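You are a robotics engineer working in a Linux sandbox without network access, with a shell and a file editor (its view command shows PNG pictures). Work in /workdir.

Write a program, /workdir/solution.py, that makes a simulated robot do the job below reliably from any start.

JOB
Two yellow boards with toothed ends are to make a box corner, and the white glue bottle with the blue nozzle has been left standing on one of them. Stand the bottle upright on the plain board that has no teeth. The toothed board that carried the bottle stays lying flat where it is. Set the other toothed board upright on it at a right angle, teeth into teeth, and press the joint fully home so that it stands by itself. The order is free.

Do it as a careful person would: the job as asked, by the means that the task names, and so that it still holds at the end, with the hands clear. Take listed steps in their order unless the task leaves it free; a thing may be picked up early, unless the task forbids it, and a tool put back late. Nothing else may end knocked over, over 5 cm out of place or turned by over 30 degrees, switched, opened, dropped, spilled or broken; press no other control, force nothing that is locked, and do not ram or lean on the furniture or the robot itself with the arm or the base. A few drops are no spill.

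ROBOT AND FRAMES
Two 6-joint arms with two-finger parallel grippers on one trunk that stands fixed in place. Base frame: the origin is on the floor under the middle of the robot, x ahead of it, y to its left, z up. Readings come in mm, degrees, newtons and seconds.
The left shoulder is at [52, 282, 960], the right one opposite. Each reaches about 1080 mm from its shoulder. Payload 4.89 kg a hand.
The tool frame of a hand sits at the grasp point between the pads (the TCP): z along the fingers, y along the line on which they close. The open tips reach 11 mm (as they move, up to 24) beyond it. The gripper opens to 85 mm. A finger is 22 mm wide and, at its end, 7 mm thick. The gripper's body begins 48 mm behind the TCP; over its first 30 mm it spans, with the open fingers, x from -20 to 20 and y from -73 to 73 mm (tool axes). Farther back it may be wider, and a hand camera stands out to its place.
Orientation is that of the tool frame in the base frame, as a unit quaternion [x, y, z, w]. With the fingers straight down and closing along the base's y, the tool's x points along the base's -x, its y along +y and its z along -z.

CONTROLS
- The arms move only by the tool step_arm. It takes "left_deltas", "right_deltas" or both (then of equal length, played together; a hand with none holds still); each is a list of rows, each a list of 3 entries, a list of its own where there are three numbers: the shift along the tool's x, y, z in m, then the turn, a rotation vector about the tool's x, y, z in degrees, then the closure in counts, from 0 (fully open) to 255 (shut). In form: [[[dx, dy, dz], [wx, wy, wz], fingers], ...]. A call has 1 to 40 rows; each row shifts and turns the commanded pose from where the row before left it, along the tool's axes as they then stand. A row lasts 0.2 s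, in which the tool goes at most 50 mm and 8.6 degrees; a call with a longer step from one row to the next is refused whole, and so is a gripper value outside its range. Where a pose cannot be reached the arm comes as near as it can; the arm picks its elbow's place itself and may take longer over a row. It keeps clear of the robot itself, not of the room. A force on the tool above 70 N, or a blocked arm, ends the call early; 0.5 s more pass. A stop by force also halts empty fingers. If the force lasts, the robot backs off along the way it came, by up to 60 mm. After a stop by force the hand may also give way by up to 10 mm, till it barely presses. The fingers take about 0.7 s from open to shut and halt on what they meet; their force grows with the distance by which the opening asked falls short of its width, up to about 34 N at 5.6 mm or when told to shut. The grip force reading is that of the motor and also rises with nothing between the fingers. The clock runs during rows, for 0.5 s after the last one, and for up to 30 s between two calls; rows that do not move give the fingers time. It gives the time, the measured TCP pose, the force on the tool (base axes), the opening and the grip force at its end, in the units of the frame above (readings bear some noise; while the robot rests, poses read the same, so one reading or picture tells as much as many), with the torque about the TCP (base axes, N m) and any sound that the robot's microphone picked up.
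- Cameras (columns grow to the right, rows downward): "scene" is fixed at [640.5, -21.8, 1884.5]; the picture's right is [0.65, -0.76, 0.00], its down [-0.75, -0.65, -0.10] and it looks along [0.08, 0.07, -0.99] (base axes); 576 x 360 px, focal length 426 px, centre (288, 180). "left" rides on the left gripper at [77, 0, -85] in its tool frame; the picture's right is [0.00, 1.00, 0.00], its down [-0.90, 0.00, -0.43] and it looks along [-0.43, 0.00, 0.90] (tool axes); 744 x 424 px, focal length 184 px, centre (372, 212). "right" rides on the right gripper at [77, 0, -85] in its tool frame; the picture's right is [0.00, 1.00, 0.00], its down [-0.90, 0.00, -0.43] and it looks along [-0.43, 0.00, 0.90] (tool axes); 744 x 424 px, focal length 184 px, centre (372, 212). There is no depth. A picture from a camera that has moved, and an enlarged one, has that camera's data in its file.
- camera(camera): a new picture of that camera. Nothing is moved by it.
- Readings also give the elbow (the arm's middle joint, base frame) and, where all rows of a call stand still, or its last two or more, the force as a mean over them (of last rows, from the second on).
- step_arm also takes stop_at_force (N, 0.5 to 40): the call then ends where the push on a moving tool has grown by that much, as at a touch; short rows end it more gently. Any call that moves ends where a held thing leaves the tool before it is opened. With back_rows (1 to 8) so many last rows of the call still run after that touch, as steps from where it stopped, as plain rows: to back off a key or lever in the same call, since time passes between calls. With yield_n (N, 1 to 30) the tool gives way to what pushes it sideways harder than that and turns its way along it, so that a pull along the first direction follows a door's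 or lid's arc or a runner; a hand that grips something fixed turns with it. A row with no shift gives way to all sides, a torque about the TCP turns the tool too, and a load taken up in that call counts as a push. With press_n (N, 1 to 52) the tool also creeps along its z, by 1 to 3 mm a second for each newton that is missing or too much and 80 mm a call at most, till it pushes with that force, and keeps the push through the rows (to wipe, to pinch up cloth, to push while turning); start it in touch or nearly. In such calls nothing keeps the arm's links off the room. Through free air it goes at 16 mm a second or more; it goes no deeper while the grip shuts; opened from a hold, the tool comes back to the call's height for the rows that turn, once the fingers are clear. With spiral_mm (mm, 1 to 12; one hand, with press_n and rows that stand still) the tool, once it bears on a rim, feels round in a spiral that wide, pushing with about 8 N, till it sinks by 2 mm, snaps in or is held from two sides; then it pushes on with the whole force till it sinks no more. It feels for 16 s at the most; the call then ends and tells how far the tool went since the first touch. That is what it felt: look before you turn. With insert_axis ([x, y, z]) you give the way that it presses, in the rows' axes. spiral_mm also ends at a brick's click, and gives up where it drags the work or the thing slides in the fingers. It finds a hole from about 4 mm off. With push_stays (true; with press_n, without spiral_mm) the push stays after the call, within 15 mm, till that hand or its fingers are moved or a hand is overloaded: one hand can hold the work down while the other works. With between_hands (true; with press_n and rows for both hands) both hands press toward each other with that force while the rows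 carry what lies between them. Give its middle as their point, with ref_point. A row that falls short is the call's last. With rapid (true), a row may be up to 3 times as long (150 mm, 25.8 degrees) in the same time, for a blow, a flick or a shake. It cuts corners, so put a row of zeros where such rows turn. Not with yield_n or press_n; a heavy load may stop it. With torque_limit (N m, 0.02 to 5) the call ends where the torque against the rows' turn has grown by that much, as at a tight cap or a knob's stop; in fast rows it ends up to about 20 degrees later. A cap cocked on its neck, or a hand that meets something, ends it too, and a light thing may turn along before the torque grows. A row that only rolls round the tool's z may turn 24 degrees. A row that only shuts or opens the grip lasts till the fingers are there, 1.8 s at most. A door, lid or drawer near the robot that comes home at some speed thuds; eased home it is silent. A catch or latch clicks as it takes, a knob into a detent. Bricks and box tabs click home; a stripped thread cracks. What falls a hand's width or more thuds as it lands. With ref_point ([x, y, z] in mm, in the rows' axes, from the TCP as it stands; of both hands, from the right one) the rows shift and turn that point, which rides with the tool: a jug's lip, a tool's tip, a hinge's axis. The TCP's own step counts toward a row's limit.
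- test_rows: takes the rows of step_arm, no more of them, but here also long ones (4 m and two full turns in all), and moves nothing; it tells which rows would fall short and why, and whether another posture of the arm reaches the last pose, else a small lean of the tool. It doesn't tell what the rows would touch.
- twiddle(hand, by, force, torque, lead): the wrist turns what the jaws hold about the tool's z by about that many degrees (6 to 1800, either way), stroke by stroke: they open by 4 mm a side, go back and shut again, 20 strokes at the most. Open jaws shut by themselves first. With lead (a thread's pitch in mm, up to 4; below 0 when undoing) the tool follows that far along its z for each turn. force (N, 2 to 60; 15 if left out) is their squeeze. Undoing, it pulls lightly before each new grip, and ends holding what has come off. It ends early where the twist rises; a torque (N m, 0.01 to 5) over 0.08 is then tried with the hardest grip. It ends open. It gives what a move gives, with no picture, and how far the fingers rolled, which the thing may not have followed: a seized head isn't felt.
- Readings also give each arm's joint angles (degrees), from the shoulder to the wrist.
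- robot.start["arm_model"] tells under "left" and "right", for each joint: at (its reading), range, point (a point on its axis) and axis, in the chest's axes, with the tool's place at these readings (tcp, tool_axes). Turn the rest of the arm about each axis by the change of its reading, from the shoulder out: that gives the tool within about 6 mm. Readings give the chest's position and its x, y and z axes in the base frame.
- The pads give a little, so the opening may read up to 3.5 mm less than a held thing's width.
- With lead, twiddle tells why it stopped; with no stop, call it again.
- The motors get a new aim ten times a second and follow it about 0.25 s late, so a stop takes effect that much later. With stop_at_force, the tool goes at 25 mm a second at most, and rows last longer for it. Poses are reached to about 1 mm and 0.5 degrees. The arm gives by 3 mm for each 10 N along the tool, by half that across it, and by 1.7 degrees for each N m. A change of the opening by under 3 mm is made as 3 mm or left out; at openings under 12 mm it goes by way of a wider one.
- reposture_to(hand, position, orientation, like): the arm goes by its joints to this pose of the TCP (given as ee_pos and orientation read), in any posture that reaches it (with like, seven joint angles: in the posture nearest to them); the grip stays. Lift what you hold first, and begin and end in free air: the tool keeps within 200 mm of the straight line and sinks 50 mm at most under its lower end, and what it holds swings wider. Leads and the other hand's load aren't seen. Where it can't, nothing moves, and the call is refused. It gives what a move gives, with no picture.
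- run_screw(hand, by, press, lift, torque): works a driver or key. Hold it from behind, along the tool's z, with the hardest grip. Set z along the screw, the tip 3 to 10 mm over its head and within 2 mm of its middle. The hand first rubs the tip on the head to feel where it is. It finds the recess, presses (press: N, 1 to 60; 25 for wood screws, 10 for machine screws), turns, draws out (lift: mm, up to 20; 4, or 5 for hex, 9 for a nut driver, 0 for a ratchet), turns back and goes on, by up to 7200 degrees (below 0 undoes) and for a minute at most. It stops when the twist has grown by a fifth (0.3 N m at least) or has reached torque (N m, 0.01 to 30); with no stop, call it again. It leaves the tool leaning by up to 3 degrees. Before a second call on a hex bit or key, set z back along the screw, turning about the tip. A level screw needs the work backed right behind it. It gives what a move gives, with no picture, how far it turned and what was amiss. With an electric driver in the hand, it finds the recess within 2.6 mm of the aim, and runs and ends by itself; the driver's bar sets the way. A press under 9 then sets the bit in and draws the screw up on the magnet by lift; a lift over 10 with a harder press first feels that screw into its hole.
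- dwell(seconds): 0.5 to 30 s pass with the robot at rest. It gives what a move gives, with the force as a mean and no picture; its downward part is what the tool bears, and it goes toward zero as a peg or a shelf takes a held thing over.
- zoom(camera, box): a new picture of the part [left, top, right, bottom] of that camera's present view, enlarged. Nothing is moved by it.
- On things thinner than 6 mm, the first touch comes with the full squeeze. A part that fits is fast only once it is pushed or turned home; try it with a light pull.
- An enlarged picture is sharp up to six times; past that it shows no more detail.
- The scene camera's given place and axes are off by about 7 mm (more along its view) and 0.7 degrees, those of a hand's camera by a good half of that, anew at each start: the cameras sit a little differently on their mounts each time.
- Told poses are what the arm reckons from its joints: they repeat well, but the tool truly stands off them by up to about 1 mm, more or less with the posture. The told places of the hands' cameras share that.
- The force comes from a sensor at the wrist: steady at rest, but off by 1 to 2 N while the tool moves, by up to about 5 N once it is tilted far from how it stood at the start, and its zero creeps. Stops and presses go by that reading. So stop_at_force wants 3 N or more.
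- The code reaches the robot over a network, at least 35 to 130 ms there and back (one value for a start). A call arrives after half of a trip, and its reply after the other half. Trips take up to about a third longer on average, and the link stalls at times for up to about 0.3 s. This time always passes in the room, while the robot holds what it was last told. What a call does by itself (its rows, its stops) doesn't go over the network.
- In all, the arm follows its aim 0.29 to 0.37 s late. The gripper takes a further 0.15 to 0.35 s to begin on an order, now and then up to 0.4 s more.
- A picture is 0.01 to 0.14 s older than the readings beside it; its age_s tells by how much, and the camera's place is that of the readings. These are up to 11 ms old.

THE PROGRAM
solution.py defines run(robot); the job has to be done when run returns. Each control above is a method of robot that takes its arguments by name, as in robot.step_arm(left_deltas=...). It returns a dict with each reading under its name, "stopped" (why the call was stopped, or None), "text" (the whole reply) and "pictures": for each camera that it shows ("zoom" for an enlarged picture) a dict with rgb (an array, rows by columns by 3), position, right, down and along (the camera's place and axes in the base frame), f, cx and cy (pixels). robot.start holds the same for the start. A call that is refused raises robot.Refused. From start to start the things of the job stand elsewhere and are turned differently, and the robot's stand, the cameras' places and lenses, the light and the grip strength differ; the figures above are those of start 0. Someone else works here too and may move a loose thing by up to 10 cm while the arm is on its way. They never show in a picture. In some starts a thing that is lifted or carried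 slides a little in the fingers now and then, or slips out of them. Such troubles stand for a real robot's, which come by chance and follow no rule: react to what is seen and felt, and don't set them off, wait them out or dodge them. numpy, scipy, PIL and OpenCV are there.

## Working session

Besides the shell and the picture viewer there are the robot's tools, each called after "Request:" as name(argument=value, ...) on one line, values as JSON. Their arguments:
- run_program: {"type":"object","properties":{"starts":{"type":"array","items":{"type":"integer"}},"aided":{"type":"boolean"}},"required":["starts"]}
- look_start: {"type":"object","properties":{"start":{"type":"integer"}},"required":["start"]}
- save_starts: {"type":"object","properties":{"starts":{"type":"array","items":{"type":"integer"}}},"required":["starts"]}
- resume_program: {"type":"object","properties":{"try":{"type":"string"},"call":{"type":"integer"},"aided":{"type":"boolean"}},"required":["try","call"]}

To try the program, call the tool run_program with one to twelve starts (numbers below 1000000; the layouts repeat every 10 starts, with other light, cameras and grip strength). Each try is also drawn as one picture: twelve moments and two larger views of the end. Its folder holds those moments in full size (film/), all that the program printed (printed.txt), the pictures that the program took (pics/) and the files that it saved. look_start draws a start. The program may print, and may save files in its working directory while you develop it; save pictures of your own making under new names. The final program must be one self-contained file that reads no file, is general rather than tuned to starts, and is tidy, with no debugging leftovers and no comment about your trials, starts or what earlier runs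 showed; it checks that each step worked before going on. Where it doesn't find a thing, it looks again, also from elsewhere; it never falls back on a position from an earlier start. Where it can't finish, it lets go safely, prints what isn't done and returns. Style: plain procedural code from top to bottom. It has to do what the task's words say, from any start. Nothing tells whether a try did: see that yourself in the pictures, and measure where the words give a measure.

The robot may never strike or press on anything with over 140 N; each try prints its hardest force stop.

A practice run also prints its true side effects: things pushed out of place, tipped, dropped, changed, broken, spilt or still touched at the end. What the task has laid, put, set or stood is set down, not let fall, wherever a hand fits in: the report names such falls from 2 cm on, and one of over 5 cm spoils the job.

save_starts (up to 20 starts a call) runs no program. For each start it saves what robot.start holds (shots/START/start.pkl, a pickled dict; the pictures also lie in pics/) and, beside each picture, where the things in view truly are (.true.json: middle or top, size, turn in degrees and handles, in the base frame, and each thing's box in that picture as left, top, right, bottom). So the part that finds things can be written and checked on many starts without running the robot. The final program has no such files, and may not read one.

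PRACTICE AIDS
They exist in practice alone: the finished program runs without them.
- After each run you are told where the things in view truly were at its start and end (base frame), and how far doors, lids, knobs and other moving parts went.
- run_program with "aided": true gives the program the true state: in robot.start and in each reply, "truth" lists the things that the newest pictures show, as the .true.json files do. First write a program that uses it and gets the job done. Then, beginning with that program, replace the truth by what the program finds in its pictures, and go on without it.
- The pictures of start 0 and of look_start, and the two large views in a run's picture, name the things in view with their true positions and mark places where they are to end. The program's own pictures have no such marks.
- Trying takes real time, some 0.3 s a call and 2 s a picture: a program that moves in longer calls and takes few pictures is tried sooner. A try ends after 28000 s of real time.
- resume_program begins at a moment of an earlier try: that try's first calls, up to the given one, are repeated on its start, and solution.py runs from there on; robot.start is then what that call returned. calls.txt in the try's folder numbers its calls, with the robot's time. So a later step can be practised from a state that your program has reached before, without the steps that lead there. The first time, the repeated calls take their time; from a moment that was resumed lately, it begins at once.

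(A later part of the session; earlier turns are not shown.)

```bash
cd /workdir && cat src/a_head.py src/b_edges.py src/c_search.py
```

```text
"""Stand the glue bottle on the plain board and join the two toothed boards into a box corner.

The left hand moves the bottle and then watches the joint; the right hand stands the loose
board up and presses it in. Lengths are in mm and angles in degrees, in the base frame.
A pose is a pair (position, 3 x 3 matrix whose columns are the axes).
"""
import cv2
import numpy as np
from scipy.optimize import least_squares
from scipy.spatial.transform import Rotation

# The boards. A toothed board's frame sits in the middle of its row of teeth:
# x along the row (a tooth lies at the +x edge), y toward the tips, z across the thickness.
WIDTH, LENGTH, THICK = 165.1, 205.0, 19.05
TEETH, PITCH, DEPTH, PLAY = 13, 12.7, 19.05, 0.06
BACK = DEPTH / 2 - LENGTH

X, Y, UP = np.eye(3)


# ---------------------------------------------------------------- geometry

def unit(v):
    return np.asarray(v, float) / np.linalg.norm(v)


def turn(degrees):
    """The rotation matrix of a rotation vector."""
    return Rotation.from_rotvec(np.radians(degrees)).as_matrix()


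def turn_of(R):
    """The rotation vector of a rotation matrix."""
    return np.degrees(Rotation.from_matrix(R).as_rotvec())


def heading(azimuth):
    return turn(azimuth * UP) @ X


def azimuth_of(v):
    return np.degrees(np.arctan2(v[1], v[0]))


def level(v):
    return np.asarray(v, float) * [1, 1, 0]


def frame(z, x):
    """Axes with the given z, and with x as near to the given one as can be."""
    z = unit(z)
    x = unit(x - z * (x @ z))
    return np.column_stack([x, np.cross(z, x), z])


def lattice(axes, spans, step):
    """Shifts on a regular grid along the given axes, up to the span either way."""
    lines = [step * np.arange(-(span // step), span // step + 1) for span in spans]
    return np.stack([g.ravel() for g in np.meshgrid(*lines)], 1) @ np.array(axes, float)


def board_shape(outline, blocks):
    """A board's edges (from a to b) and the solid blocks (low to high) that may hide them."""
    corners = np.array(outline, float)
    following = np.roll(corners, -1, axis=0)
    half = np.full(len(corners), THICK / 2)
    x0, x1, y0, y1 = np.array(blocks, float).T
    z = np.full(len(x0), THICK / 2)
    return {'a': np.vstack([np.c_[corners, half], np.c_[corners, -half], np.c_[corners, half]]),
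            'b': np.vstack([np.c_[following, half], np.c_[following, -half], np.c_[corners, -half]]),
            'low': np.c_[x0, y0, -z], 'high': np.c_[x1, y1, z]}


def toothed_shape():
    root, tip, side = -DEPTH / 2, DEPTH / 2, WIDTH / 2
    outline = [(-side, root), (-side, BACK), (side, BACK)]
    blocks = [(-side, side, BACK, root)]
    for k in range(TEETH):
        x1 = side - k * PITCH - PLAY
        x0 = x1 - PITCH / 2 + 2 * PLAY
        outline += [(x1, root), (x1, tip), (x0, tip), (x0, root)]
        blocks.append((x0, x1, root - 1, tip))
    return board_shape(outline, blocks)


def plain_shape():
    x, y = WIDTH / 2, LENGTH / 2
    return board_shape([(-x, -y), (x, -y), (x, y), (-x, y)], [(-x, x, -y, y)])


TOOTHED, PLAIN = toothed_shape(), plain_shape()


# ---------------------------------------------------------------- pictures and edges

def project(pic, points):
    d = np.asarray(points, float) - pic['position']
    depth = np.maximum(d @ pic['along'], 1e-3)
    return np.stack([pic['cx'] + pic['f'] * (d @ pic['right']) / depth,
                     pic['cy'] + pic['f'] * (d @ pic['down']) / depth], -1)


def ray(pic, uv):
    u, v = (np.asarray(uv) - [pic['cx'], pic['cy']]) / pic['f']
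    return unit(pic['along'] + u * pic['right'] + v * pic['down'])


def in_sight(pic, uv):
    """Which pixels lie in the picture and clear of the hand's own fingers."""
    rows, columns = pic['rgb'].shape[:2]
    inside = (uv > 4).all(-1) & (uv[..., 0] < columns - 4) & (uv[..., 1] < rows - 4)
    if pic['camera'] == 'scene':
        return inside
    u, v = (uv[..., 0] - pic['cx']) / pic['f'], (uv[..., 1] - pic['cy']) / pic['f']
    return inside & ((v < 0.12) | (np.abs(u) > 0.48 + v))


def sample(image, uv):
    """The image's values at any array of pixel places."""
    places = (uv.reshape(-1, 2) - 0.5).astype(np.float32)
    count = len(places)
    places = np.vstack([places, np.zeros((-count % 1024, 2), np.float32)]).reshape(-1, 1024, 2)
    values = cv2.remap(image, places, None, cv2.INTER_LINEAR, borderMode=cv2.BORDER_REPLICATE)
    return values.reshape(-1, *image.shape[2:])[:count].reshape(*uv.shape[:-1], *image.shape[2:])


def smooth(pic):
    if 'smooth' not in pic:
        pic['smooth'] = cv2.GaussianBlur(pic['rgb'].astype(np.float32), (0, 0), 0.8)
    return pic['smooth']


def edge_field(image, faint=0.02):
    """Cosine and sine of twice the gradient's direction, fading out where the edge is faint."""
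    logs = np.log(image + 20)
    gx, gy = (cv2.Sobel(logs, cv2.CV_32F, dx, 1 - dx) / 8 for dx in (1, 0))
    xx, xy, yy = (gx * gx).sum(2), (gx * gy).sum(2), (gy * gy).sum(2)
    return np.dstack([xx - yy, 2 * xy]) / (xx + yy + faint ** 2)[..., None]


def hidden(eye, points, shape, pose):
    """Which points the board hides from the eye."""
    p, R = pose
    origin, way = (eye - p) @ R, (points - eye) @ R
    way = np.where(np.abs(way) < 1e-9, 1e-9, way)[:, None]
    t0, t1 = (shape['low'] + 0.03 - origin) / way, (shape['high'] - 0.03 - origin) / way
    near, far = np.minimum(t0, t1).max(2), np.maximum(t0, t1).min(2)
    return ((near < far) & (near < 1) & (far > 0)).any(1)


def seen_edges(pic, shape, pose, step, boards):
    """Points on the edges in view: place and direction on the board, edge number, pixel, pixels per mm."""
    p, R = pose
    span = shape['b'] - shape['a']
    length = np.linalg.norm(span, axis=1)
    count = np.maximum(1, length // step).astype(int)
    edge = np.repeat(np.arange(len(span)), count)
    part = np.concatenate([(np.arange(n) + 0.5) / n - 0.5 for n in count])
    way = span[edge] / length[edge, None]
    local = shape['a'][edge] + span[edge] / 2 + (part * (length[edge] - 2))[:, None] * way
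    points = local @ R.T + p
    uv = project(pic, points)
    seen = in_sight(pic, uv) & ((points - pic['position']) @ pic['along'] > 15)
    for board in boards:
        seen[seen] = ~hidden(pic['position'], points[seen], *board)
    tangent = (project(pic, points + 0.1 * way @ R.T) - uv) * 10
    return local[seen], way[seen], edge[seen], uv[seen], tangent[seen]


def lone_edges(pic, shape, pose, others, step=3.0):
    """Those edge points in view that have no parallel edge within three pixels."""
    boards = [(shape, pose), *others]
    sets = [seen_edges(pic, *board, step, boards) for board in boards]
    local, _, edge, uv, tangent = sets[0]
    lone = np.ones(len(uv), bool)
    for k, (_, _, edge2, uv2, tangent2) in enumerate(sets):
        scale = np.linalg.norm(tangent2, axis=1) + 1e-9
        way = tangent2 / scale[:, None]
        normal = way[:, ::-1] * [-1, 1]
        along = np.abs(uv @ way.T - (uv2 * way).sum(1))
        across = np.abs(uv @ normal.T - (uv2 * normal).sum(1))
        parallel = np.abs(tangent @ way.T) > 0.8 * np.linalg.norm(tangent, axis=1)[:, None]
        foreign = (edge[:, None] != edge2) | (k > 0)
        lone &= ~((along < 0.8 * step * scale) & (across < 3) & parallel & foreign).any(1)
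    return local[lone], uv[lone], tangent[lone]


def nearest_edges(pic, uv, tangent, reach):
    """Across each point: the normal, the pixel of the most likely edge in reach, and its weight."""
    tangent = tangent / (np.linalg.norm(tangent, axis=1, keepdims=True) + 1e-12)
    normal = tangent[:, ::-1] * [-1, 1]
    steps = np.arange(-reach - 1.5, reach + 1.51, 0.5)
    strip = (uv[:, None, None] + steps[:, None, None] * normal[:, None, None]
             + np.array([-1.5, 0, 1.5])[:, None] * tangent[:, None, None])
    profile = sample(smooth(pic), strip).mean(2)
    slope = np.linalg.norm(profile[:, 4:] - profile[:, :-4], axis=2)
    steps, inner = steps[3:-3], slope[:, 1:-1]
    peak = (inner >= slope[:, :-2]) & (inner > slope[:, 2:])
    merit = peak * np.sqrt(inner) * np.exp(-0.5 * (steps / (0.7 * reach)) ** 2)
    best, each = merit.argmax(1), np.arange(len(uv))
    before, top, after = (slope[each, best + k] for k in range(3))
    offset = steps[best] + 0.25 * (before - after) / np.minimum(before - 2 * top + after, -1e-6)
    weight = np.clip((top - 4) / 16, 0, 1) * peak.any(1)
    return normal, uv + np.clip(offset, -reach, reach)[:, None] * normal, weight


def slide_board(pic, shape, pose, shifts, turns=(np.zeros(3),), blur=1.0, others=()):
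    """Among the shifted and turned poses, the one whose edges agree best with the picture."""
    p, R = pose
    local, way = seen_edges(pic, shape, pose, 6.0, [(shape, pose), *others])[:2]
    if len(local) < 10:
        return 0.0, pose
    if 'field' not in pic:
        pic['field'] = edge_field(smooth(pic))
    field = cv2.GaussianBlur(pic['field'], (0, 0), max(0.6, blur * pic['f'] / np.linalg.norm(p - pic['position'])))
    field[[0, -1]] = field[:, [0, -1]] = 0
    best = (-1.0, pose)
    for w in turns:
        Q = turn(w) @ R
        points = local @ Q.T + p
        tangent = project(pic, points + 0.1 * way @ Q.T) - project(pic, points)
        angle = 2 * np.arctan2(tangent[:, 0], -tangent[:, 1])
        found = sample(field, project(pic, points + shifts[:, None]))
        score = (found[..., 0] * np.cos(angle) + found[..., 1] * np.sin(angle)).mean(1)
        if score.max() > best[0]:
            best = (score.max(), (p + shifts[score.argmax()], Q))
    return best


def fit_board(pic, shape, pose, doubt, reaches=(2, 1.5, 1, 0.5, 0.3), others=()):
    """Pull a board's edges onto those of the picture.

    doubt holds how far the pose may be off (three shifts, three turns).
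    Gives the pose, the share of edge points that agree, and the pose's covariance.
    """
    p, R = pose
    prior = np.diag(1 / np.square(doubt, dtype=float))
    for reach in reaches:
        local, uv, tangent = lone_edges(pic, shape, (p, R), others)
        if len(local) < 30:
            return pose, 0.0, np.linalg.inv(prior)
        reach = max(1.5, reach * pic['f'] / np.linalg.norm(p - pic['position']))
        normal, found, weight = nearest_edges(pic, uv, tangent, reach)
        for k in range(5):
            points = local @ R.T + p
            uv = project(pic, points)
            miss = ((found - uv) * normal).sum(1)
            depth = (points - pic['position']) @ pic['along']
            outward = ((uv - [pic['cx'], pic['cy']]) * normal).sum(1)
            rate = (pic['f'] * normal @ [pic['right'], pic['down']] - np.outer(outward, pic['along'])) / depth[:, None]
            rate = np.c_[rate, np.radians(np.cross(points - p, rate))]
            trust = weight / (1 + (miss / max(0.5, 0.6 * reach * 0.75 ** k)) ** 2) ** 2 / 4
            information = prior + rate.T @ (rate * trust[:, None])
            drift = np.r_[p - pose[0], turn_of(R @ pose[1].T)]
            step = np.linalg.solve(information, rate.T @ (trust * miss) - prior @ drift)
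            p, R = p + step[:3], turn(step[3:]) @ R
    return (p, R), np.mean((np.abs(miss) < 0.8) & (weight > 0.15)), np.linalg.inv(information)


# ---------------------------------------------------------------- searching the bench

CELL = 2.0
SEARCH_X, SEARCH_Y = np.arange(400, 1150, CELL), np.arange(-650, 800, CELL)


def from_above(pic, height):
    """The picture laid out on a level plane (rows along y, columns along x), and where it is seen."""
    x, y = np.meshgrid(SEARCH_X, SEARCH_Y)
    uv = project(pic, np.dstack([x, y, np.full(x.shape, height)]))
    image = sample(pic['rgb'].astype(np.float32), uv)
    return image, cv2.erode(in_sight(pic, uv).astype(np.float32), np.ones((7, 7)))


def stencil_axes(azimuth, radius):
    """Distances along and across a direction, for each cell of a square stencil."""
    x, y = np.meshgrid(*[CELL * np.arange(-(radius // CELL), radius // CELL + 1)] * 2)
    c, s, _ = heading(azimuth)
    return c * x + s * y, c * y - s * x


def spread(image, stencil):
    return cv2.filter2D(image, -1, stencil.astype(np.float32), borderType=cv2.BORDER_CONSTANT)


def peaks(scores, azimuths, height, count, apart):
    """The best places in a stack of score maps, as (score, position, azimuth); apart: along and across."""
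    best, which = scores.max(0), scores.argmax(0)
    found = []
    for _ in range(count):
        row, column = np.unravel_index(best.argmax(), best.shape)
        azimuth = float(azimuths[which[row, column]])
        found.append((best[row, column], np.array([SEARCH_X[column], SEARCH_Y[row], height]), azimuth))
        cv2.ellipse(best, (int(column), int(row)), [int(a / CELL) for a in apart], azimuth, 0, 360, -1.0, -1)
    return found


def rows_of_teeth(pic, top):
    """Places where the picture has stripes of the teeth's pitch and extent."""
    image, seen = from_above(pic, top)
    grey = np.log(image.mean(2) + 20)
    ripple = (grey - cv2.GaussianBlur(grey, (0, 0), PITCH / CELL / 2.5)) * seen
    azimuths, scores = np.arange(0, 180, 6), []
    for azimuth in azimuths:
        along, across = stencil_axes(azimuth, 86)
        window = (np.abs(along) < WIDTH / 2) & (np.abs(across) < DEPTH / 2)
        window = window / window.sum()
        phase = 2 * np.pi * along / PITCH
        wave = np.hypot(spread(ripple, window * np.cos(phase)), spread(ripple, window * np.sin(phase)))
        scores.append(wave / np.sqrt(np.abs(spread(ripple ** 2, window)) + 0.04 ** 2))
    return peaks(np.array(scores), azimuths, top - THICK / 2, 3, (190, 28))


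def plain_outlines(pic, top):
    """Places where the picture has the four sides of a board's top."""
    image, seen = from_above(pic, top)
    field = edge_field(cv2.GaussianBlur(image, (0, 0), 0.7), 0.012)
    field = cv2.GaussianBlur(field * seen[..., None], (0, 0), 1.2)
    azimuths, scores = np.arange(0, 180, 3), []
    for azimuth in azimuths:
        score = 1.0
        for normal, distance, length in ((azimuth, WIDTH / 2, LENGTH), (azimuth + 90, LENGTH / 2, WIDTH)):
            across, along = stencil_axes(normal, length / 2)
            line = (np.abs(across) < CELL) & (np.abs(along) < length / 2)
            side = np.maximum(spread(field @ heading(2 * normal)[:2].astype(np.float32), line / line.sum()), 0) + 0.03
            cells = np.round(heading(normal)[1::-1] * distance / CELL).astype(int)
            score = score * np.roll(side, cells, (0, 1)) * np.roll(side, -cells, (0, 1))
        scores.append(score ** 0.25)
    return peaks(np.array(scores), azimuths, top - THICK / 2, 7, (50, 50))
```

```bash
cd /workdir && cat src/d_learn.py src/e_bottle.py src/f_arms.py src/g_find.py
```

```text
# ---------------------------------------------------------------- hand cameras' mounts and the boards' poses

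# One Kalman filter holds, six numbers each, the error of both hand cameras on their mounts
# and the poses of both toothed boards. Seeing a board from several sides sorts these apart.
SLOT = {name: slice(6 * k, 6 * k + 6) for k, name in enumerate(('left', 'right', 'flat', 'loose'))}
KNOWN = {}


def forget_everything():
    KNOWN.clear()
    KNOWN.update(left=np.zeros(6), right=np.zeros(6), scene=np.zeros(6), covariance=np.zeros((24, 24)))
    for hand in ('left', 'right'):
        KNOWN['covariance'][SLOT[hand], SLOT[hand]] = np.diag(np.square([4, 4, 7, 0.45, 0.45, 0.45]))


def corrected(pic):
    """Give the picture its camera's place and axes as they are now known."""
    position, axes = pic.setdefault('told', (pic['position'], np.column_stack([pic['right'], pic['down'], pic['along']])))
    error = KNOWN[pic['camera']]
    pic['position'] = position + axes @ error[:3]
    pic['right'], pic['down'], pic['along'] = (axes @ turn(error[3:])).T
    return pic


def lay_anew(name, pose):
    """Take a board as lying level somewhere near this pose, whatever was known of it."""
    p, R = pose
    KNOWN[name] = (p, frame(UP * np.sign(R[2, 2]), R[:, 0]))
    covariance = KNOWN['covariance']
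    covariance[SLOT[name]] = covariance[:, SLOT[name]] = 0
    covariance[SLOT[name], SLOT[name]] = np.diag(np.square([40, 40, 40, 0.08, 0.08, 10]))


def learn(name, pic, pose, scatter):
    """Work one sighting of a lying board into the filter."""
    axes = np.column_stack([pic['right'], pic['down'], pic['along']])
    rate = np.zeros((6, 24))
    rate[:, SLOT[name]] = np.eye(6)
    lever = np.radians(np.cross(pose[0] - pic['position'], axes.T).T)
    rate[:, SLOT[pic['camera']]] = np.block([[-axes, lever], [np.zeros((3, 3)), -axes]])
    covariance = KNOWN['covariance']
    for _ in range(2):
        surprise = np.r_[pose[0] - KNOWN[name][0], turn_of(pose[1] @ KNOWN[name][1].T)]
        expected = rate @ covariance @ rate.T + scatter + np.diag(np.square([0.7] * 3 + [0.15] * 3))
        if surprise @ np.linalg.solve(expected, surprise) < 40:
            break
        lay_anew(name, pose)
    else:
        return
    gain = covariance @ rate.T @ np.linalg.inv(expected)
    change = gain @ surprise
    covariance -= gain @ expected @ gain.T
    for key, slot in SLOT.items():
        if key in ('left', 'right'):
            KNOWN[key] = KNOWN[key] + change[slot]
        elif key in KNOWN:
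            KNOWN[key] = (KNOWN[key][0] + change[slot][:3], turn(change[slot][3:]) @ KNOWN[key][1])


def match_lying(pic, shape, guesses, span, swing):
    """The best fit of a lying board near any of the guesses: pose, share of agreeing edges, covariance."""
    turns = [a * UP for a in np.arange(-swing, swing + 0.1, 1.5)]
    _, pose = max((slide_board(pic, shape, guess, lattice([X, Y], [span, span], 2), turns, 1.3) for guess in guesses),
                  key=lambda found: found[0])
    _, pose = slide_board(pic, shape, pose, lattice([X, Y, UP], [6, 6, 9], 1.5), [a * UP for a in (-0.8, 0, 0.8)])
    return fit_board(pic, shape, pose, [10, 10, 10, 1.5, 1.5, 3], (2.5, 2, 1.5, 1, 0.5))


def toothed_guesses(position, azimuth):
    """The four ways a toothed board can lie with its teeth in this row."""
    return [(position, frame(face * UP, way * heading(azimuth))) for face in (1, -1) for way in (1, -1)]


# ---------------------------------------------------------------- seeing the bottle

# Its blue cap and nozzle as rings (height over the foot, radius), its body as ovals (height, two half axes).
BLUE_PARTS = [[(133, 13.3), (149, 14.2), (152.4, 7.1)], [(152.4, 7.1), (175, 3.2)]]
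BODY = [(3, 32, 20), (95, 33, 21), (112, 27, 19), (130, 13, 13)]
CAP_HEIGHT = 148
CIRCLE = np.array([heading(a) for a in range(0, 360, 10)])


def blue_patches(pic):
    """The outlines of the deep blue patches of a picture."""
    red, green, blue = np.moveaxis(smooth(pic), 2, 0)
    rest = (red + green) / 2
    mask = ((blue - rest) / (blue + rest + 30) > 0.12) & (green < 0.8 * blue)
    outlines = cv2.findContours(mask.astype(np.uint8), cv2.RETR_EXTERNAL, cv2.CHAIN_APPROX_NONE)[0]
    return [outline[:, 0] + 0.5 for outline in outlines if len(outline) >= 14]


def blue_rings(pic, foot, lean):
    R = turn([*lean, 0])
    return [project(pic, foot + np.vstack([r * CIRCLE + h * UP for h, r in part]) @ R.T) for part in BLUE_PARTS]


def blue_gaps(pic, outline, foot, lean):
    """How many pixels each point of an outline lies outside the silhouette of the cap and nozzle."""
    normals = np.vstack([CIRCLE, CIRCLE @ turn(5 * UP)])[:, :2].T
    gaps = [(outline @ normals - (rings @ normals).max(0)).max(1) for rings in blue_rings(pic, foot, lean)]
    return np.minimum(*gaps) + 1.2


def fit_blue(views, foot, doubt, lean=(0, 0)):
    """The foot and lean that explain blue outlines, given as (picture, outline), and the misfit in mm."""
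    start = np.r_[foot, lean]
    views = [(pic, outline[outline[:, 1] > 2]) for pic, outline in views]

    def misses(state):
        gaps = [blue_gaps(pic, outline, state[:3], state[3:]) * np.sqrt(min(1, 25 / len(outline))) for pic, outline in views]
        return np.concatenate([*gaps, (state - start) / doubt])

    state = least_squares(misses, start, x_scale=[3, 3, 3, 1, 1], max_nfev=40).x
    misfit = [np.sqrt(np.mean(blue_gaps(pic, outline, state[:3], state[3:]) ** 2))
              * np.linalg.norm(state[:3] + CAP_HEIGHT * UP - pic['position']) / pic['f'] for pic, outline in views]
    return state[:3], state[3:], max(misfit)


def spot_bottle(pic, floor):
    """The foot of the bottle, if the picture shows it upright at about this height; and its view."""
    best = (2.5, None, None)
    for outline in blue_patches(pic):
        way = ray(pic, outline.mean(0))
        reach = (floor + CAP_HEIGHT - pic['position'][2]) / min(way[2], -1e-3)
        foot = pic['position'] + reach * way - CAP_HEIGHT * UP
        if not (reach > 0 and SEARCH_X[0] < foot[0] < SEARCH_X[-1] and SEARCH_Y[0] < foot[1] < SEARCH_Y[-1]):
            continue
        foot, _, misfit = fit_blue([(pic, outline)], foot, [50, 50, 1, 0.3, 0.3])
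        expected = cv2.contourArea(cv2.convexHull(np.vstack(blue_rings(pic, foot, (0, 0))).astype(np.float32)))
        size = cv2.contourArea(cv2.convexHull(outline.astype(np.float32))) / expected
        if 0.5 < size < 1.4 and misfit < best[0]:
            best = (misfit, foot, (pic, outline))
    return best[1:]


def bottle_azimuth(pics, foot):
    """The direction of the bottle's long side, from its body's outline."""
    oval = np.sign(CIRCLE) * np.abs(CIRCLE) ** 0.7
    body = np.vstack([oval * [a, b, 0] + h * UP for h, a, b in BODY])
    azimuths = np.arange(0, 180, 5)
    scores = np.zeros(len(azimuths))
    for pic in pics:
        field = cv2.GaussianBlur(edge_field(smooth(pic), 0.05), (0, 0), 1.5)
        for k, azimuth in enumerate(azimuths):
            hull = cv2.convexHull(project(pic, foot + body @ turn(azimuth * UP).T).astype(np.float32))[:, 0]
            side = np.roll(hull, -1, axis=0) - hull
            angle, length = 2 * np.arctan2(side[:, 0], -side[:, 1]), np.linalg.norm(side, axis=1)
            found = sample(field, hull + np.linspace(0.1, 0.9, 5)[:, None, None] * side).mean(0)
            scores[k] += np.average(found[:, 0] * np.cos(angle) + found[:, 1] * np.sin(angle), weights=length)
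    return float(azimuths[scores.argmax()])


# ---------------------------------------------------------------- arms and cameras

OPEN, WIDE, AJAR, SHUT = 0, 105, 150, 255
NOW = {}


def note(*words):  #dev
    with open('log.txt', 'a') as log:  #dev
        print('%6.1f' % NOW['time_s'], *[np.round(w, 2).tolist() if isinstance(w, (np.ndarray, float)) else w for w in words], file=log)  #dev
#dev
#dev
def take_in(reply):
    """Keep a reply's readings, and follow by ear whether the joint has snapped home."""
    NOW.update(reply)
    for line in reply['text'].splitlines():
        if line.startswith('heard:'):
            note(line)  #dev
            for word in line.replace(',', ' ').split():
                NOW['snapped'] = {'snap': True, 'pop': False}.get(word, NOW['snapped'])
    return reply


def begin(robot):
    NOW.clear()
    NOW.update(snapped=False, grip={'left': OPEN, 'right': OPEN}, lens={})
    take_in(robot.start)
    forget_everything()
    for hand in ('left', 'right'):
        pic, (p, R) = robot.start['pictures'][hand], tool(hand)
        NOW['lens'][hand] = {**{key: pic[key] @ R for key in ('right', 'down', 'along')},
                             'position': (pic['position'] - p) @ R}


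def tool(hand):
    return np.array(NOW[hand + '_ee_pos'], float), Rotation.from_quat(NOW[hand + '_orientation']).as_matrix()


def opening(hand):
    return NOW[hand + '_gripper_width']


def move(robot, hand, *poses, grip=None, pace=35, swing=7, rest=1, **options):
    """Take the tool through the poses, at most pace mm and swing degrees a row. True if it arrived."""
    if grip is not None:
        NOW['grip'][hand] = grip
    grip = NOW['grip'][hand]
    p, R = tool(hand)
    rows = []
    for goal, axes in poses:
        twist = turn_of(R.T @ axes)
        count = int(max(1, np.ceil(np.linalg.norm(goal - p) / pace), np.ceil(np.linalg.norm(twist) / swing)))
        for k in range(count):
            shift = (goal - p) @ R @ turn(twist * k / count) / count / 1000
            rows.append([shift.tolist(), (twist / count).tolist(), grip])
        p, R = goal, axes
    rows += [[[0, 0, 0], [0, 0, 0], grip]] * rest
    for first in range(0, len(rows), 40):
        if take_in(robot.step_arm(**{hand + '_deltas': rows[first:first + 40]}, **options))['stopped']:
            break
    reached, axes = tool(hand)
    note('move', hand, reached, 'off', reached - p, turn_of(axes @ R.T), 'F', NOW[hand + '_ft_force'], 'w', opening(hand), (NOW['stopped'] or '')[:110])  #dev
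    return not NOW['stopped'] and np.linalg.norm(reached - p) < 6 and np.linalg.norm(turn_of(axes @ R.T)) < 3


def nudge(robot, hand, shift, **options):
    p, R = tool(hand)
    return move(robot, hand, (p + shift, R), **options)


def fingers(robot, hand, grip):
    move(robot, hand, grip=grip)


def carried(pose, before, after):
    """Where a held thing is once the tool has gone from one pose to another."""
    Q = after[1] @ before[1].T
    return after[0] + Q @ (pose[0] - before[0]), Q @ pose[1]


def leaning(azimuth, tilt, camera_side):
    """Tool axes: fingers tilted from straight down toward an azimuth, the camera ahead (1) or behind (-1)."""
    ahead, tilt = heading(azimuth), np.radians(tilt)
    return frame(np.sin(tilt) * ahead - np.cos(tilt) * UP, camera_side * (np.cos(tilt) * ahead + np.sin(tilt) * UP))


def look(robot, camera):
    return corrected({**take_in(robot.camera(camera=camera))['pictures'][camera], 'camera': camera})


def look_closer(robot, hand, points):
    """An enlarged picture from a hand's camera of the part of its view that holds these points."""
    p, R = tool(hand)
    wide = {key: R @ value for key, value in NOW['lens'][hand].items()}
    wide['position'] += p
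    wide = corrected({**robot.start['pictures'][hand], **wide, 'camera': hand})
    uv, size = project(wide, points), np.array(wide['rgb'].shape[1::-1])
    low = np.clip(uv.min(0) - 3, 0, size - 40)
    high = np.clip(uv.max(0) + 3, low + 40, size)
    reply = take_in(robot.zoom(camera=hand, box=[int(value) for value in (*low, *high)]))
    return corrected({**reply['pictures']['zoom'], 'camera': hand})


def corners(pose, low, high):
    """The corners of a box given in a pose's own axes."""
    return pose[0] + np.array([(x, y, z) for x in (low[0], high[0]) for y in (low[1], high[1])
                               for z in (low[2], high[2])]) @ pose[1].T


# ---------------------------------------------------------------- finding the things

# Poses from which each hand overlooks the bench: its usual one, then others to look again from.
OUTLOOKS = {
    'left': [(np.array(p, float), leaning(azimuth, tilt, -1)) for p, azimuth, tilt in
             [((600, 220, 1230), 0, 22), ((680, 370, 1200), 0, 12), ((560, 130, 1240), -15, 28)]],
    'right': [(np.array(p, float), leaning(azimuth, tilt, -1)) for p, azimuth, tilt in
              [((620, -250, 1200), 0, 25), ((700, -340, 1200), 0, 15), ((560, -200, 1230), 15, 28)]]}
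WORK_HEIGHTS = (890, 870, 910, 850, 930)


def board_top():
    """The height of a lying board's upper face."""
    return KNOWN['flat'][0][2] + THICK / 2


def middle(pose):
    """A toothed board's pose, moved from its teeth to its middle."""
    return pose[0] + pose[1][:, 1] * (BACK + LENGTH / 2), pose[1]


def inside(pose, point):
    """How far a point lies inside the outline of a lying board with this middle (below 0: outside)."""
    room = [WIDTH / 2, LENGTH / 2] - np.abs((point - pose[0]) @ pose[1])[:2]
    return room.min() if room.max() > 0 else -np.linalg.norm(room)


def look_at_board(robot, hand, poses, margin):
    boxes = [corners(pose, [-WIDTH / 2 - margin, BACK - margin, -THICK], [WIDTH / 2 + margin, DEPTH + margin, THICK])
             for pose in poses]
    return look_closer(robot, hand, np.vstack(boxes))


def sight(robot, hand, name):
    """Measure a lying toothed board again where it was last seen. True if it is there."""
    pic = look_at_board(robot, hand, [KNOWN[name]], 12)
    pose, share, scatter = match_lying(pic, TOOTHED, [KNOWN[name]], 16, 1.5)
    if share > 0.6:
        learn(name, pic, pose, scatter)
    note('sight', hand, name, share, pose[0], 'est', KNOWN[name][0], azimuth_of(KNOWN[name][1][:, 1]), 'mount', KNOWN[hand])  #dev
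    return share > 0.6


def search(robot, hand, name, wide, top, is_it):
    """Search a picture for the lying toothed board that passes the test. True if it is found."""
    for score, position, azimuth in rows_of_teeth(wide, top):
        guesses = [guess for guess in toothed_guesses(position, azimuth) if is_it(guess)]
        if score < 0.25 or not guesses:
            continue
        pic = look_at_board(robot, hand, guesses, 15)
        pose, share, scatter = match_lying(pic, TOOTHED, guesses, 20, 4.5)
        note('search', hand, name, float(score), position, share, pose[0], azimuth_of(pose[1][:, 1]), pose[1][2, 2])  #dev
        if share > 0.6 and abs(pose[1][2, 2]) > 0.99:
            lay_anew(name, pose)
            learn(name, pic, pose, scatter)
            return True
    return False


def find_carrier(robot):
    """Find the toothed board on which the bottle stands; it is the one that stays flat."""
    for outlook in OUTLOOKS['left']:
        move(robot, 'left', outlook)
        wide = look(robot, 'left')
        for top in WORK_HEIGHTS:
            foot, _ = spot_bottle(wide, top)
            note('first spot', foot)  #dev
            if foot is not None and search(robot, 'left', 'flat', wide, top, lambda pose: inside(middle(pose), foot) > -15):
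                return True
    return False


def find_loose(robot):
    """Find the other toothed board, lying anywhere on the bench."""
    for outlook in OUTLOOKS['right']:
        move(robot, 'right', outlook)
        if 'loose' in KNOWN and sight(robot, 'right', 'loose'):
            return True
        flat = KNOWN['flat'][0]
        if search(robot, 'right', 'loose', look(robot, 'right'), board_top(),
                  lambda pose: np.linalg.norm(pose[0] - flat) > 25):
            return True
    return False


def match_plain(robot, hand, guess):
    """The plain board's pose near a guess, and the share of its edges that agree."""
    reach = np.array([WIDTH / 2 + 25, LENGTH / 2 + 25, THICK])
    pic = look_closer(robot, hand, corners(guess, -reach, reach))
    _, pose = slide_board(pic, PLAIN, guess, lattice([X, Y], [20, 20], 2), [a * UP for a in np.arange(-4, 5)], 1.3)
    pose, share, _ = fit_board(pic, PLAIN, pose, [8, 8, 5, 0.5, 0.5, 2], (3, 2, 1.5, 1))
    note('plain', hand, guess[0], '->', pose[0], azimuth_of(pose[1][:, 1]), share)  #dev
    return (level(pose[0]) + guess[0][2] * UP, frame(UP, pose[1][:, 0])), share


def see_plain(robot, hand, last):
    """The plain board as this hand's camera sees it now, or None. last: where it was, if known."""
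    if last is not None:
        pose, share = match_plain(robot, hand, last)
        if share > 0.55:
            return pose
    toothed = [middle(KNOWN[name]) for name in ('flat', 'loose') if name in KNOWN]
    best, best_share = None, 0.6
    for camera, count in ((hand, 2), ('scene', 1)):
        places = [(position, turn(azimuth * UP)) for _, position, azimuth in plain_outlines(look(robot, camera), board_top())
                  if all(inside(board, position) < -50 for board in toothed)]
        for guess in places[:count]:
            pose, share = match_plain(robot, hand, guess)
            if share > best_share:
                best, best_share = pose, share
            if share > 0.8:
                return best
    return best


def see_bottle(robot):
    """The standing bottle as the left camera sees it now: foot, azimuth of its long side, view; or None."""
    wide = look(robot, 'left')
    foot, _ = spot_bottle(wide, board_top() - THICK / 2)
    if foot is None:
        return None
    pic = look_closer(robot, 'left', corners((foot, np.eye(3)), [-45, -45, -15], [45, 45, 195]))
    foot, view = spot_bottle(pic, board_top() - THICK / 2)
    if foot is None:
        return None
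    return foot, view
```

```bash
cd /workdir && cat dev/v2.py; cat dev/h.py
```

```text
import builtins
def print(*a): 
    with open('log.txt','a') as f: builtins.print(*a,file=f)
def zoom_at(robot, hand, X, pad=12):
    p, R = pose(hand)
    A = R@np.array([[0,1,0],[-.903,0,-.43],[-.43,0,.903]]).T
    pic = dict(position=p+R@[77,0,-85], right=A[:,0], down=A[:,1], along=A[:,2], f=184.3, cx=372, cy=212)
    uv = project(pic, X)
    lo = np.clip(uv.min(0)-pad, 0, [734,414]); hi = np.clip(uv.max(0)+pad, 10, [744,424])
    return zoom(robot, hand, [int(lo[0]),int(lo[1]),int(hi[0]),int(hi[1])])
def box(n, h=(90,110,10)):
    return T(n)+np.array([[a,b,c] for a in (-1,1) for b in (-1,1) for c in (-1,1)])*h
def tilt(az, t, xaz=None):
    a = np.radians(az); t = np.radians(t); out = np.array([np.cos(a), np.sin(a), 0])
    z = out*np.sin(t) + np.array([0,0,-np.cos(t)])
    x = -out if xaz is None else np.array([np.cos(np.radians(xaz)), np.sin(np.radians(xaz)), 0])
    return frame(z, x)
def over(az,t): return tilt(az,t)@rot([0,0,180])
def foot(n): return S['truth'][n]['foot_top_z'][0]
def run(robot):
    begin(robot)
    move(robot,'right',[620,-250,1200],tilt(0,25),rest=1)
    move(robot,'left',[600,220,1230],tilt(0,22),rest=1)
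    cam(robot,'scene'); cam(robot,'right'); cam(robot,'left')
    zoom_at(robot,'left',box('side board'))
    b = T('glue bottle')
    move(robot,'left',[b[0]-10,b[1]+120,1180],over(-90,30),rest=1)
    cam(robot,'left'); zoom_at(robot,'left',box('side board'))
    RB = over(-90,70); z = RB[:,2]
    g = T('glue bottle'); g[2] = 889+72; g[1] += 6
    move(robot,'left',g-z*170+[0,0,30],RB,0,rest=1)
    cam(robot,'left')
    for k in range(3):
        g = T('glue bottle'); g[2] = 889+72; g[1] += 6
        move(robot,'left',g-z*75,RB,0,rest=1)
        cam(robot,'left')
        if np.linalg.norm((T('glue bottle')+[0,6,0]-g)[:2]) < 3: break
    move(robot,'left',g,RB,0, mm=15,rest=2)
    cam(robot,'left')
    hold(robot,'left',255)
    cam(robot,'left')
    p = g+[0,0,12]; R = RB
    move(robot,'left',p,R, mm=6,rest=2)
    goal = T('uncut blank'); az = np.degrees(np.arctan2(goal[1]-282,goal[0]-52))-72
    for k in range(14):
        cam(robot,'left')
        if S['last']['left_gripper_width'] < 30: builtins.print('lost bottle'); break
        d = (T('uncut blank')-T('glue bottle'))*[1,1,0]; L = np.linalg.norm(d)
        dz = 901-foot('glue bottle')
        if dz > 3:
            p = p+[0,0,dz]; move(robot,'left',p,R,mm=6,rest=2); continue
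        if L < 4: break
        f = min(1,70/L); a0 = np.degrees(np.arctan2(R[1,2],R[0,2]))
        p = p+d*f; R = over(a0+(az-a0)*f,70)
        move(robot,'left',p,R,mm=15,rest=1)
    r = move(robot,'left',p-[0,0,22],R, mm=3, stop_at_force=4)
    hold(robot,'left',0)
    p,R = pose('left')
    move(robot,'left',p-R[:,2]*110,R,0, mm=20)
    cam(robot,'left')
    move(robot,'left',p-R[:,2]*110+[0,0,200],R,0)
    cam(robot,'left')
    builtins.print('bottle', S['truth']['glue bottle']['centre'], S['truth']['glue bottle']['tilt'])
    s = np.sqrt(.5)
    RG = frame([s,s,0],[-1,1,0])
    e = T('end board')+[0,0,.5]; g = e+[0,-102.5+13,0]
    zoom_at(robot,'right',box('end board'))
    move(robot,'right',e+[-20,-20,150],tilt(0,15,-110),rest=1)
    zoom_at(robot,'right',box('end board'))
    move(robot,'right',g+[-60,-60,170],frame([s,0,-s],[-1,0,-1]),100,deg=6,rest=1)
    zoom_at(robot,'right',box('end board'))
    move(robot,'right',g+[-20,-70,120],RG,100,deg=6,rest=1)
    cam(robot,'right')
    j = T('side board')+[0,-102.5+9.5,10]
    RV = frame([0,-np.sin(np.radians(25)),-np.cos(np.radians(25))],[0,1,0])
    path(robot,'left',[([600,220,1230],tilt(0,22)),(j+[0,170,330],RV)],rest=1)
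    cam(robot,'left')
    move(robot,'left',j+[0,110,170],RV,rest=1)
    cam(robot,'left')
    for k in range(3):
        e = T('end board')+[0,0,.5]; g = e+[0,-102.5+13,0]
        move(robot,'right',g+[0,-45,0],RG,mm=25,rest=1)
        cam(robot,'right')
        if np.linalg.norm((T('end board')-e)[:2]) < 3: break
    move(robot,'right',g,RG,mm=5,stop_at_force=5,rest=1)
    hold(robot,'right',255)
    cam(robot,'right')
    tip = e+[0,102.5-12,-9.5+4]
    ps = [(g+[0,0,4],RG)]+[(tip+rot([-k,0,0])@np.array([0,-192,9.5]), rot([-k,0,0])@RG) for k in range(5,91,5)]
    path(robot,'right',ps,rest=2)
    cam(robot,'left'); cam(robot,'right')
    p,RU = ps[-1]
    for k in range(8):
        if S['last']['right_gripper_width'] < 12: builtins.print('lost board'); return
        dz = 874-foot('end board')
        if dz > 1.5: p = p+[0,0,dz]; move(robot,'right',p,RU,mm=4,rest=1)
        d = (j+[0,-33,0]-T('end board'))*[1,1,0]; L = np.linalg.norm(d)
        if L < 3: break
        p = p+d*min(1,90/L)
        move(robot,'right',p,RU,mm=12,rest=1)
        cam(robot,'left')
    move(robot,'right',p-[0,0,10],RU,mm=2,stop_at_force=4)
    hold(robot,'right',150)
    cam(robot,'left')
    p,_ = pose('right'); top = T('end board')+[0,0,102.5]
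    path(robot,'right',[(p,DOWN),(top-[0,0,30],DOWN)],mm=8,deg=6,rest=1)
    hold(robot,'right',255)
    cam(robot,'right')
    move(robot,'left',j+[0,65,119],RV,rest=2)
    cam(robot,'left'); zoom(robot,'left',[286,130,458,228])
    move(robot,'right',top+[0,0,-30+26],DOWN,mm=8,rest=2)
    cam(robot,'left'); zoom(robot,'left',[286,130,458,228])
    move(robot,'right',j+[0,0,205+7-30],DOWN,mm=8,rest=2)
    pf=T('side board')+[0,-93,.5]; Rf=rot([0,0,180]); Ru=mate(pf,Rf); pu=T('end board')+[0,0,-93]
    pf,Rf,pu,Ru = first_look(robot,pf,Rf,pu,Ru)
    pf,Rf,pu,Ru = look(robot,pf,Rf,pu,Ru)
    for k in range(6):
        print('TRY',k)
        for h in ((5,2.5) if k==0 else (2.5,)):
            w = np.degrees(Rot.from_matrix(mate(pf,Rf)@Ru.T).as_rotvec())*(k==0)
            pu,Ru,r = shift(robot,pf+Rf@[0,0.8,19+h]-pu,w,pu,Ru,rest=2,mm=5)
            pf,Rf,pu,Ru = look(robot,pf,Rf,pu,Ru)
        d = pf+Rf@[0,0.8,19-1.5]-pu
        pu,Ru,r = shift(robot,np.array([0,0,d[2]]),(0,0,0),pu,Ru,mm=.8,rest=2)
        pf,Rf,pu,Ru = look(robot,pf,Rf,pu,Ru)
        rel = (pu-pf)@Rf
        if rel[2] < 18.2: break
        print('SWEEP')
        pu,Ru,r = shift(robot,Rf@[-rel[0]-np.sign(rel[0])*2,0,0],(0,0,0),pu,Ru,mm=.4,rest=2)
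        pf,Rf,pu,Ru = look(robot,pf,Rf,pu,Ru)
        rel = (pu-pf)@Rf
        if rel[2] < 18.2: break
        pu,Ru,r = shift(robot,np.array([0,0,5.]),(0,0,0),pu,Ru,mm=3,rest=2)
        pf,Rf,pu,Ru = look(robot,pf,Rf,pu,Ru)
    else: return
    builtins.print('tries',k+1)
    pu,Ru,r = shift(robot,np.array([0,0,-(rel[2]-3)]),(0,0,0),pu,Ru,mm=1.5,rest=2,stop_at_force=10)
    pf,Rf,pu,Ru = look(robot,pf,Rf,pu,Ru)
    r = move(robot,'right',S['cmd']['right'][0]-[0,0,16],S['cmd']['right'][1],mm=1.5,stop_at_force=28)
    builtins.print('press', r['right_ft_force'], 'snap' in r['text'], S['truth']['end board']['foot_top_z'], r['stopped'])
    r = move(robot,'right',*pose('right'),mm=3,rest=2)
    zoom(robot,'left',[286,130,458,228])
    r = hold(robot,'right',110)
    builtins.print('pop' in r['text'], S['truth']['end board']['foot_top_z'])
    p,R = pose('right')
    r = move(robot,'right',p-[0,0,45],R,mm=2,stop_at_force=36)
    builtins.print('palm', r['right_ft_force'], r['right_ee_pos'], 'snap' in r['text'], S['truth']['end board']['foot_top_z'], r['stopped'])
    cam(robot,'right')
    p,R = pose('right')
    r = move(robot,'right',p+[0,0,80],R,mm=20,rest=1)
    builtins.print('pop' in r['text'], S['truth']['end board']['foot_top_z'])
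    cam(robot,'left'); zoom(robot,'left',[286,130,458,228])
    move(robot,'left',j+[0,110,170],RV,rest=1)
    cam(robot,'left'); cam(robot,'right')
import json, cv2, numpy as np, glob, re, time, os, sys
np.set_printoptions(precision=2, suppress=True, linewidth=200)
def lib():
    g={}
    for f in sorted(glob.glob('/workdir/src/*.py')): exec(compile(open(f).read(),f,'exec'),g)
    return g
def load(path,camera=None):
    p=json.load(open(path[:-4]+'.json'))
    for k in ('position','right','down','along'): p[k]=np.array(p[k],float)
    p['rgb']=cv2.imread(path)[:,:,::-1].copy()
    p['camera']=camera or path[:-4].split('_')[-1]
    return p
def truth(start):
    T={}
    for f in glob.glob('/workdir/shots/%d/pics/*.true.json'%(start%10))+glob.glob('/workdir/shots/%d/pics/*.true.json'%(start%10+10)):
        for t in json.load(open(f))['things']: T[t['name'].replace('yellow pine ','')]=t
    if 'end board' not in T: T['end board']={'centre':list(np.array(T['side board']['centre'])+[168,-223,0]),'yaw':90}
    return T
def draw(g,pic,boards,scale=1):
    im=cv2.resize(pic['rgb'],None,fx=scale,fy=scale,interpolation=cv2.INTER_CUBIC)
    for k,b in enumerate(boards):
        uv=g['seen_edges'](pic,*b,2,boards)[3]
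        for u in uv: cv2.circle(im,(int((u[0]*scale-.5)*16),int((u[1]*scale-.5)*16)),10,[(255,0,0),(0,0,255),(0,160,0)][k%3],-1,cv2.LINE_AA,4)
    return im[:,:,::-1]
```

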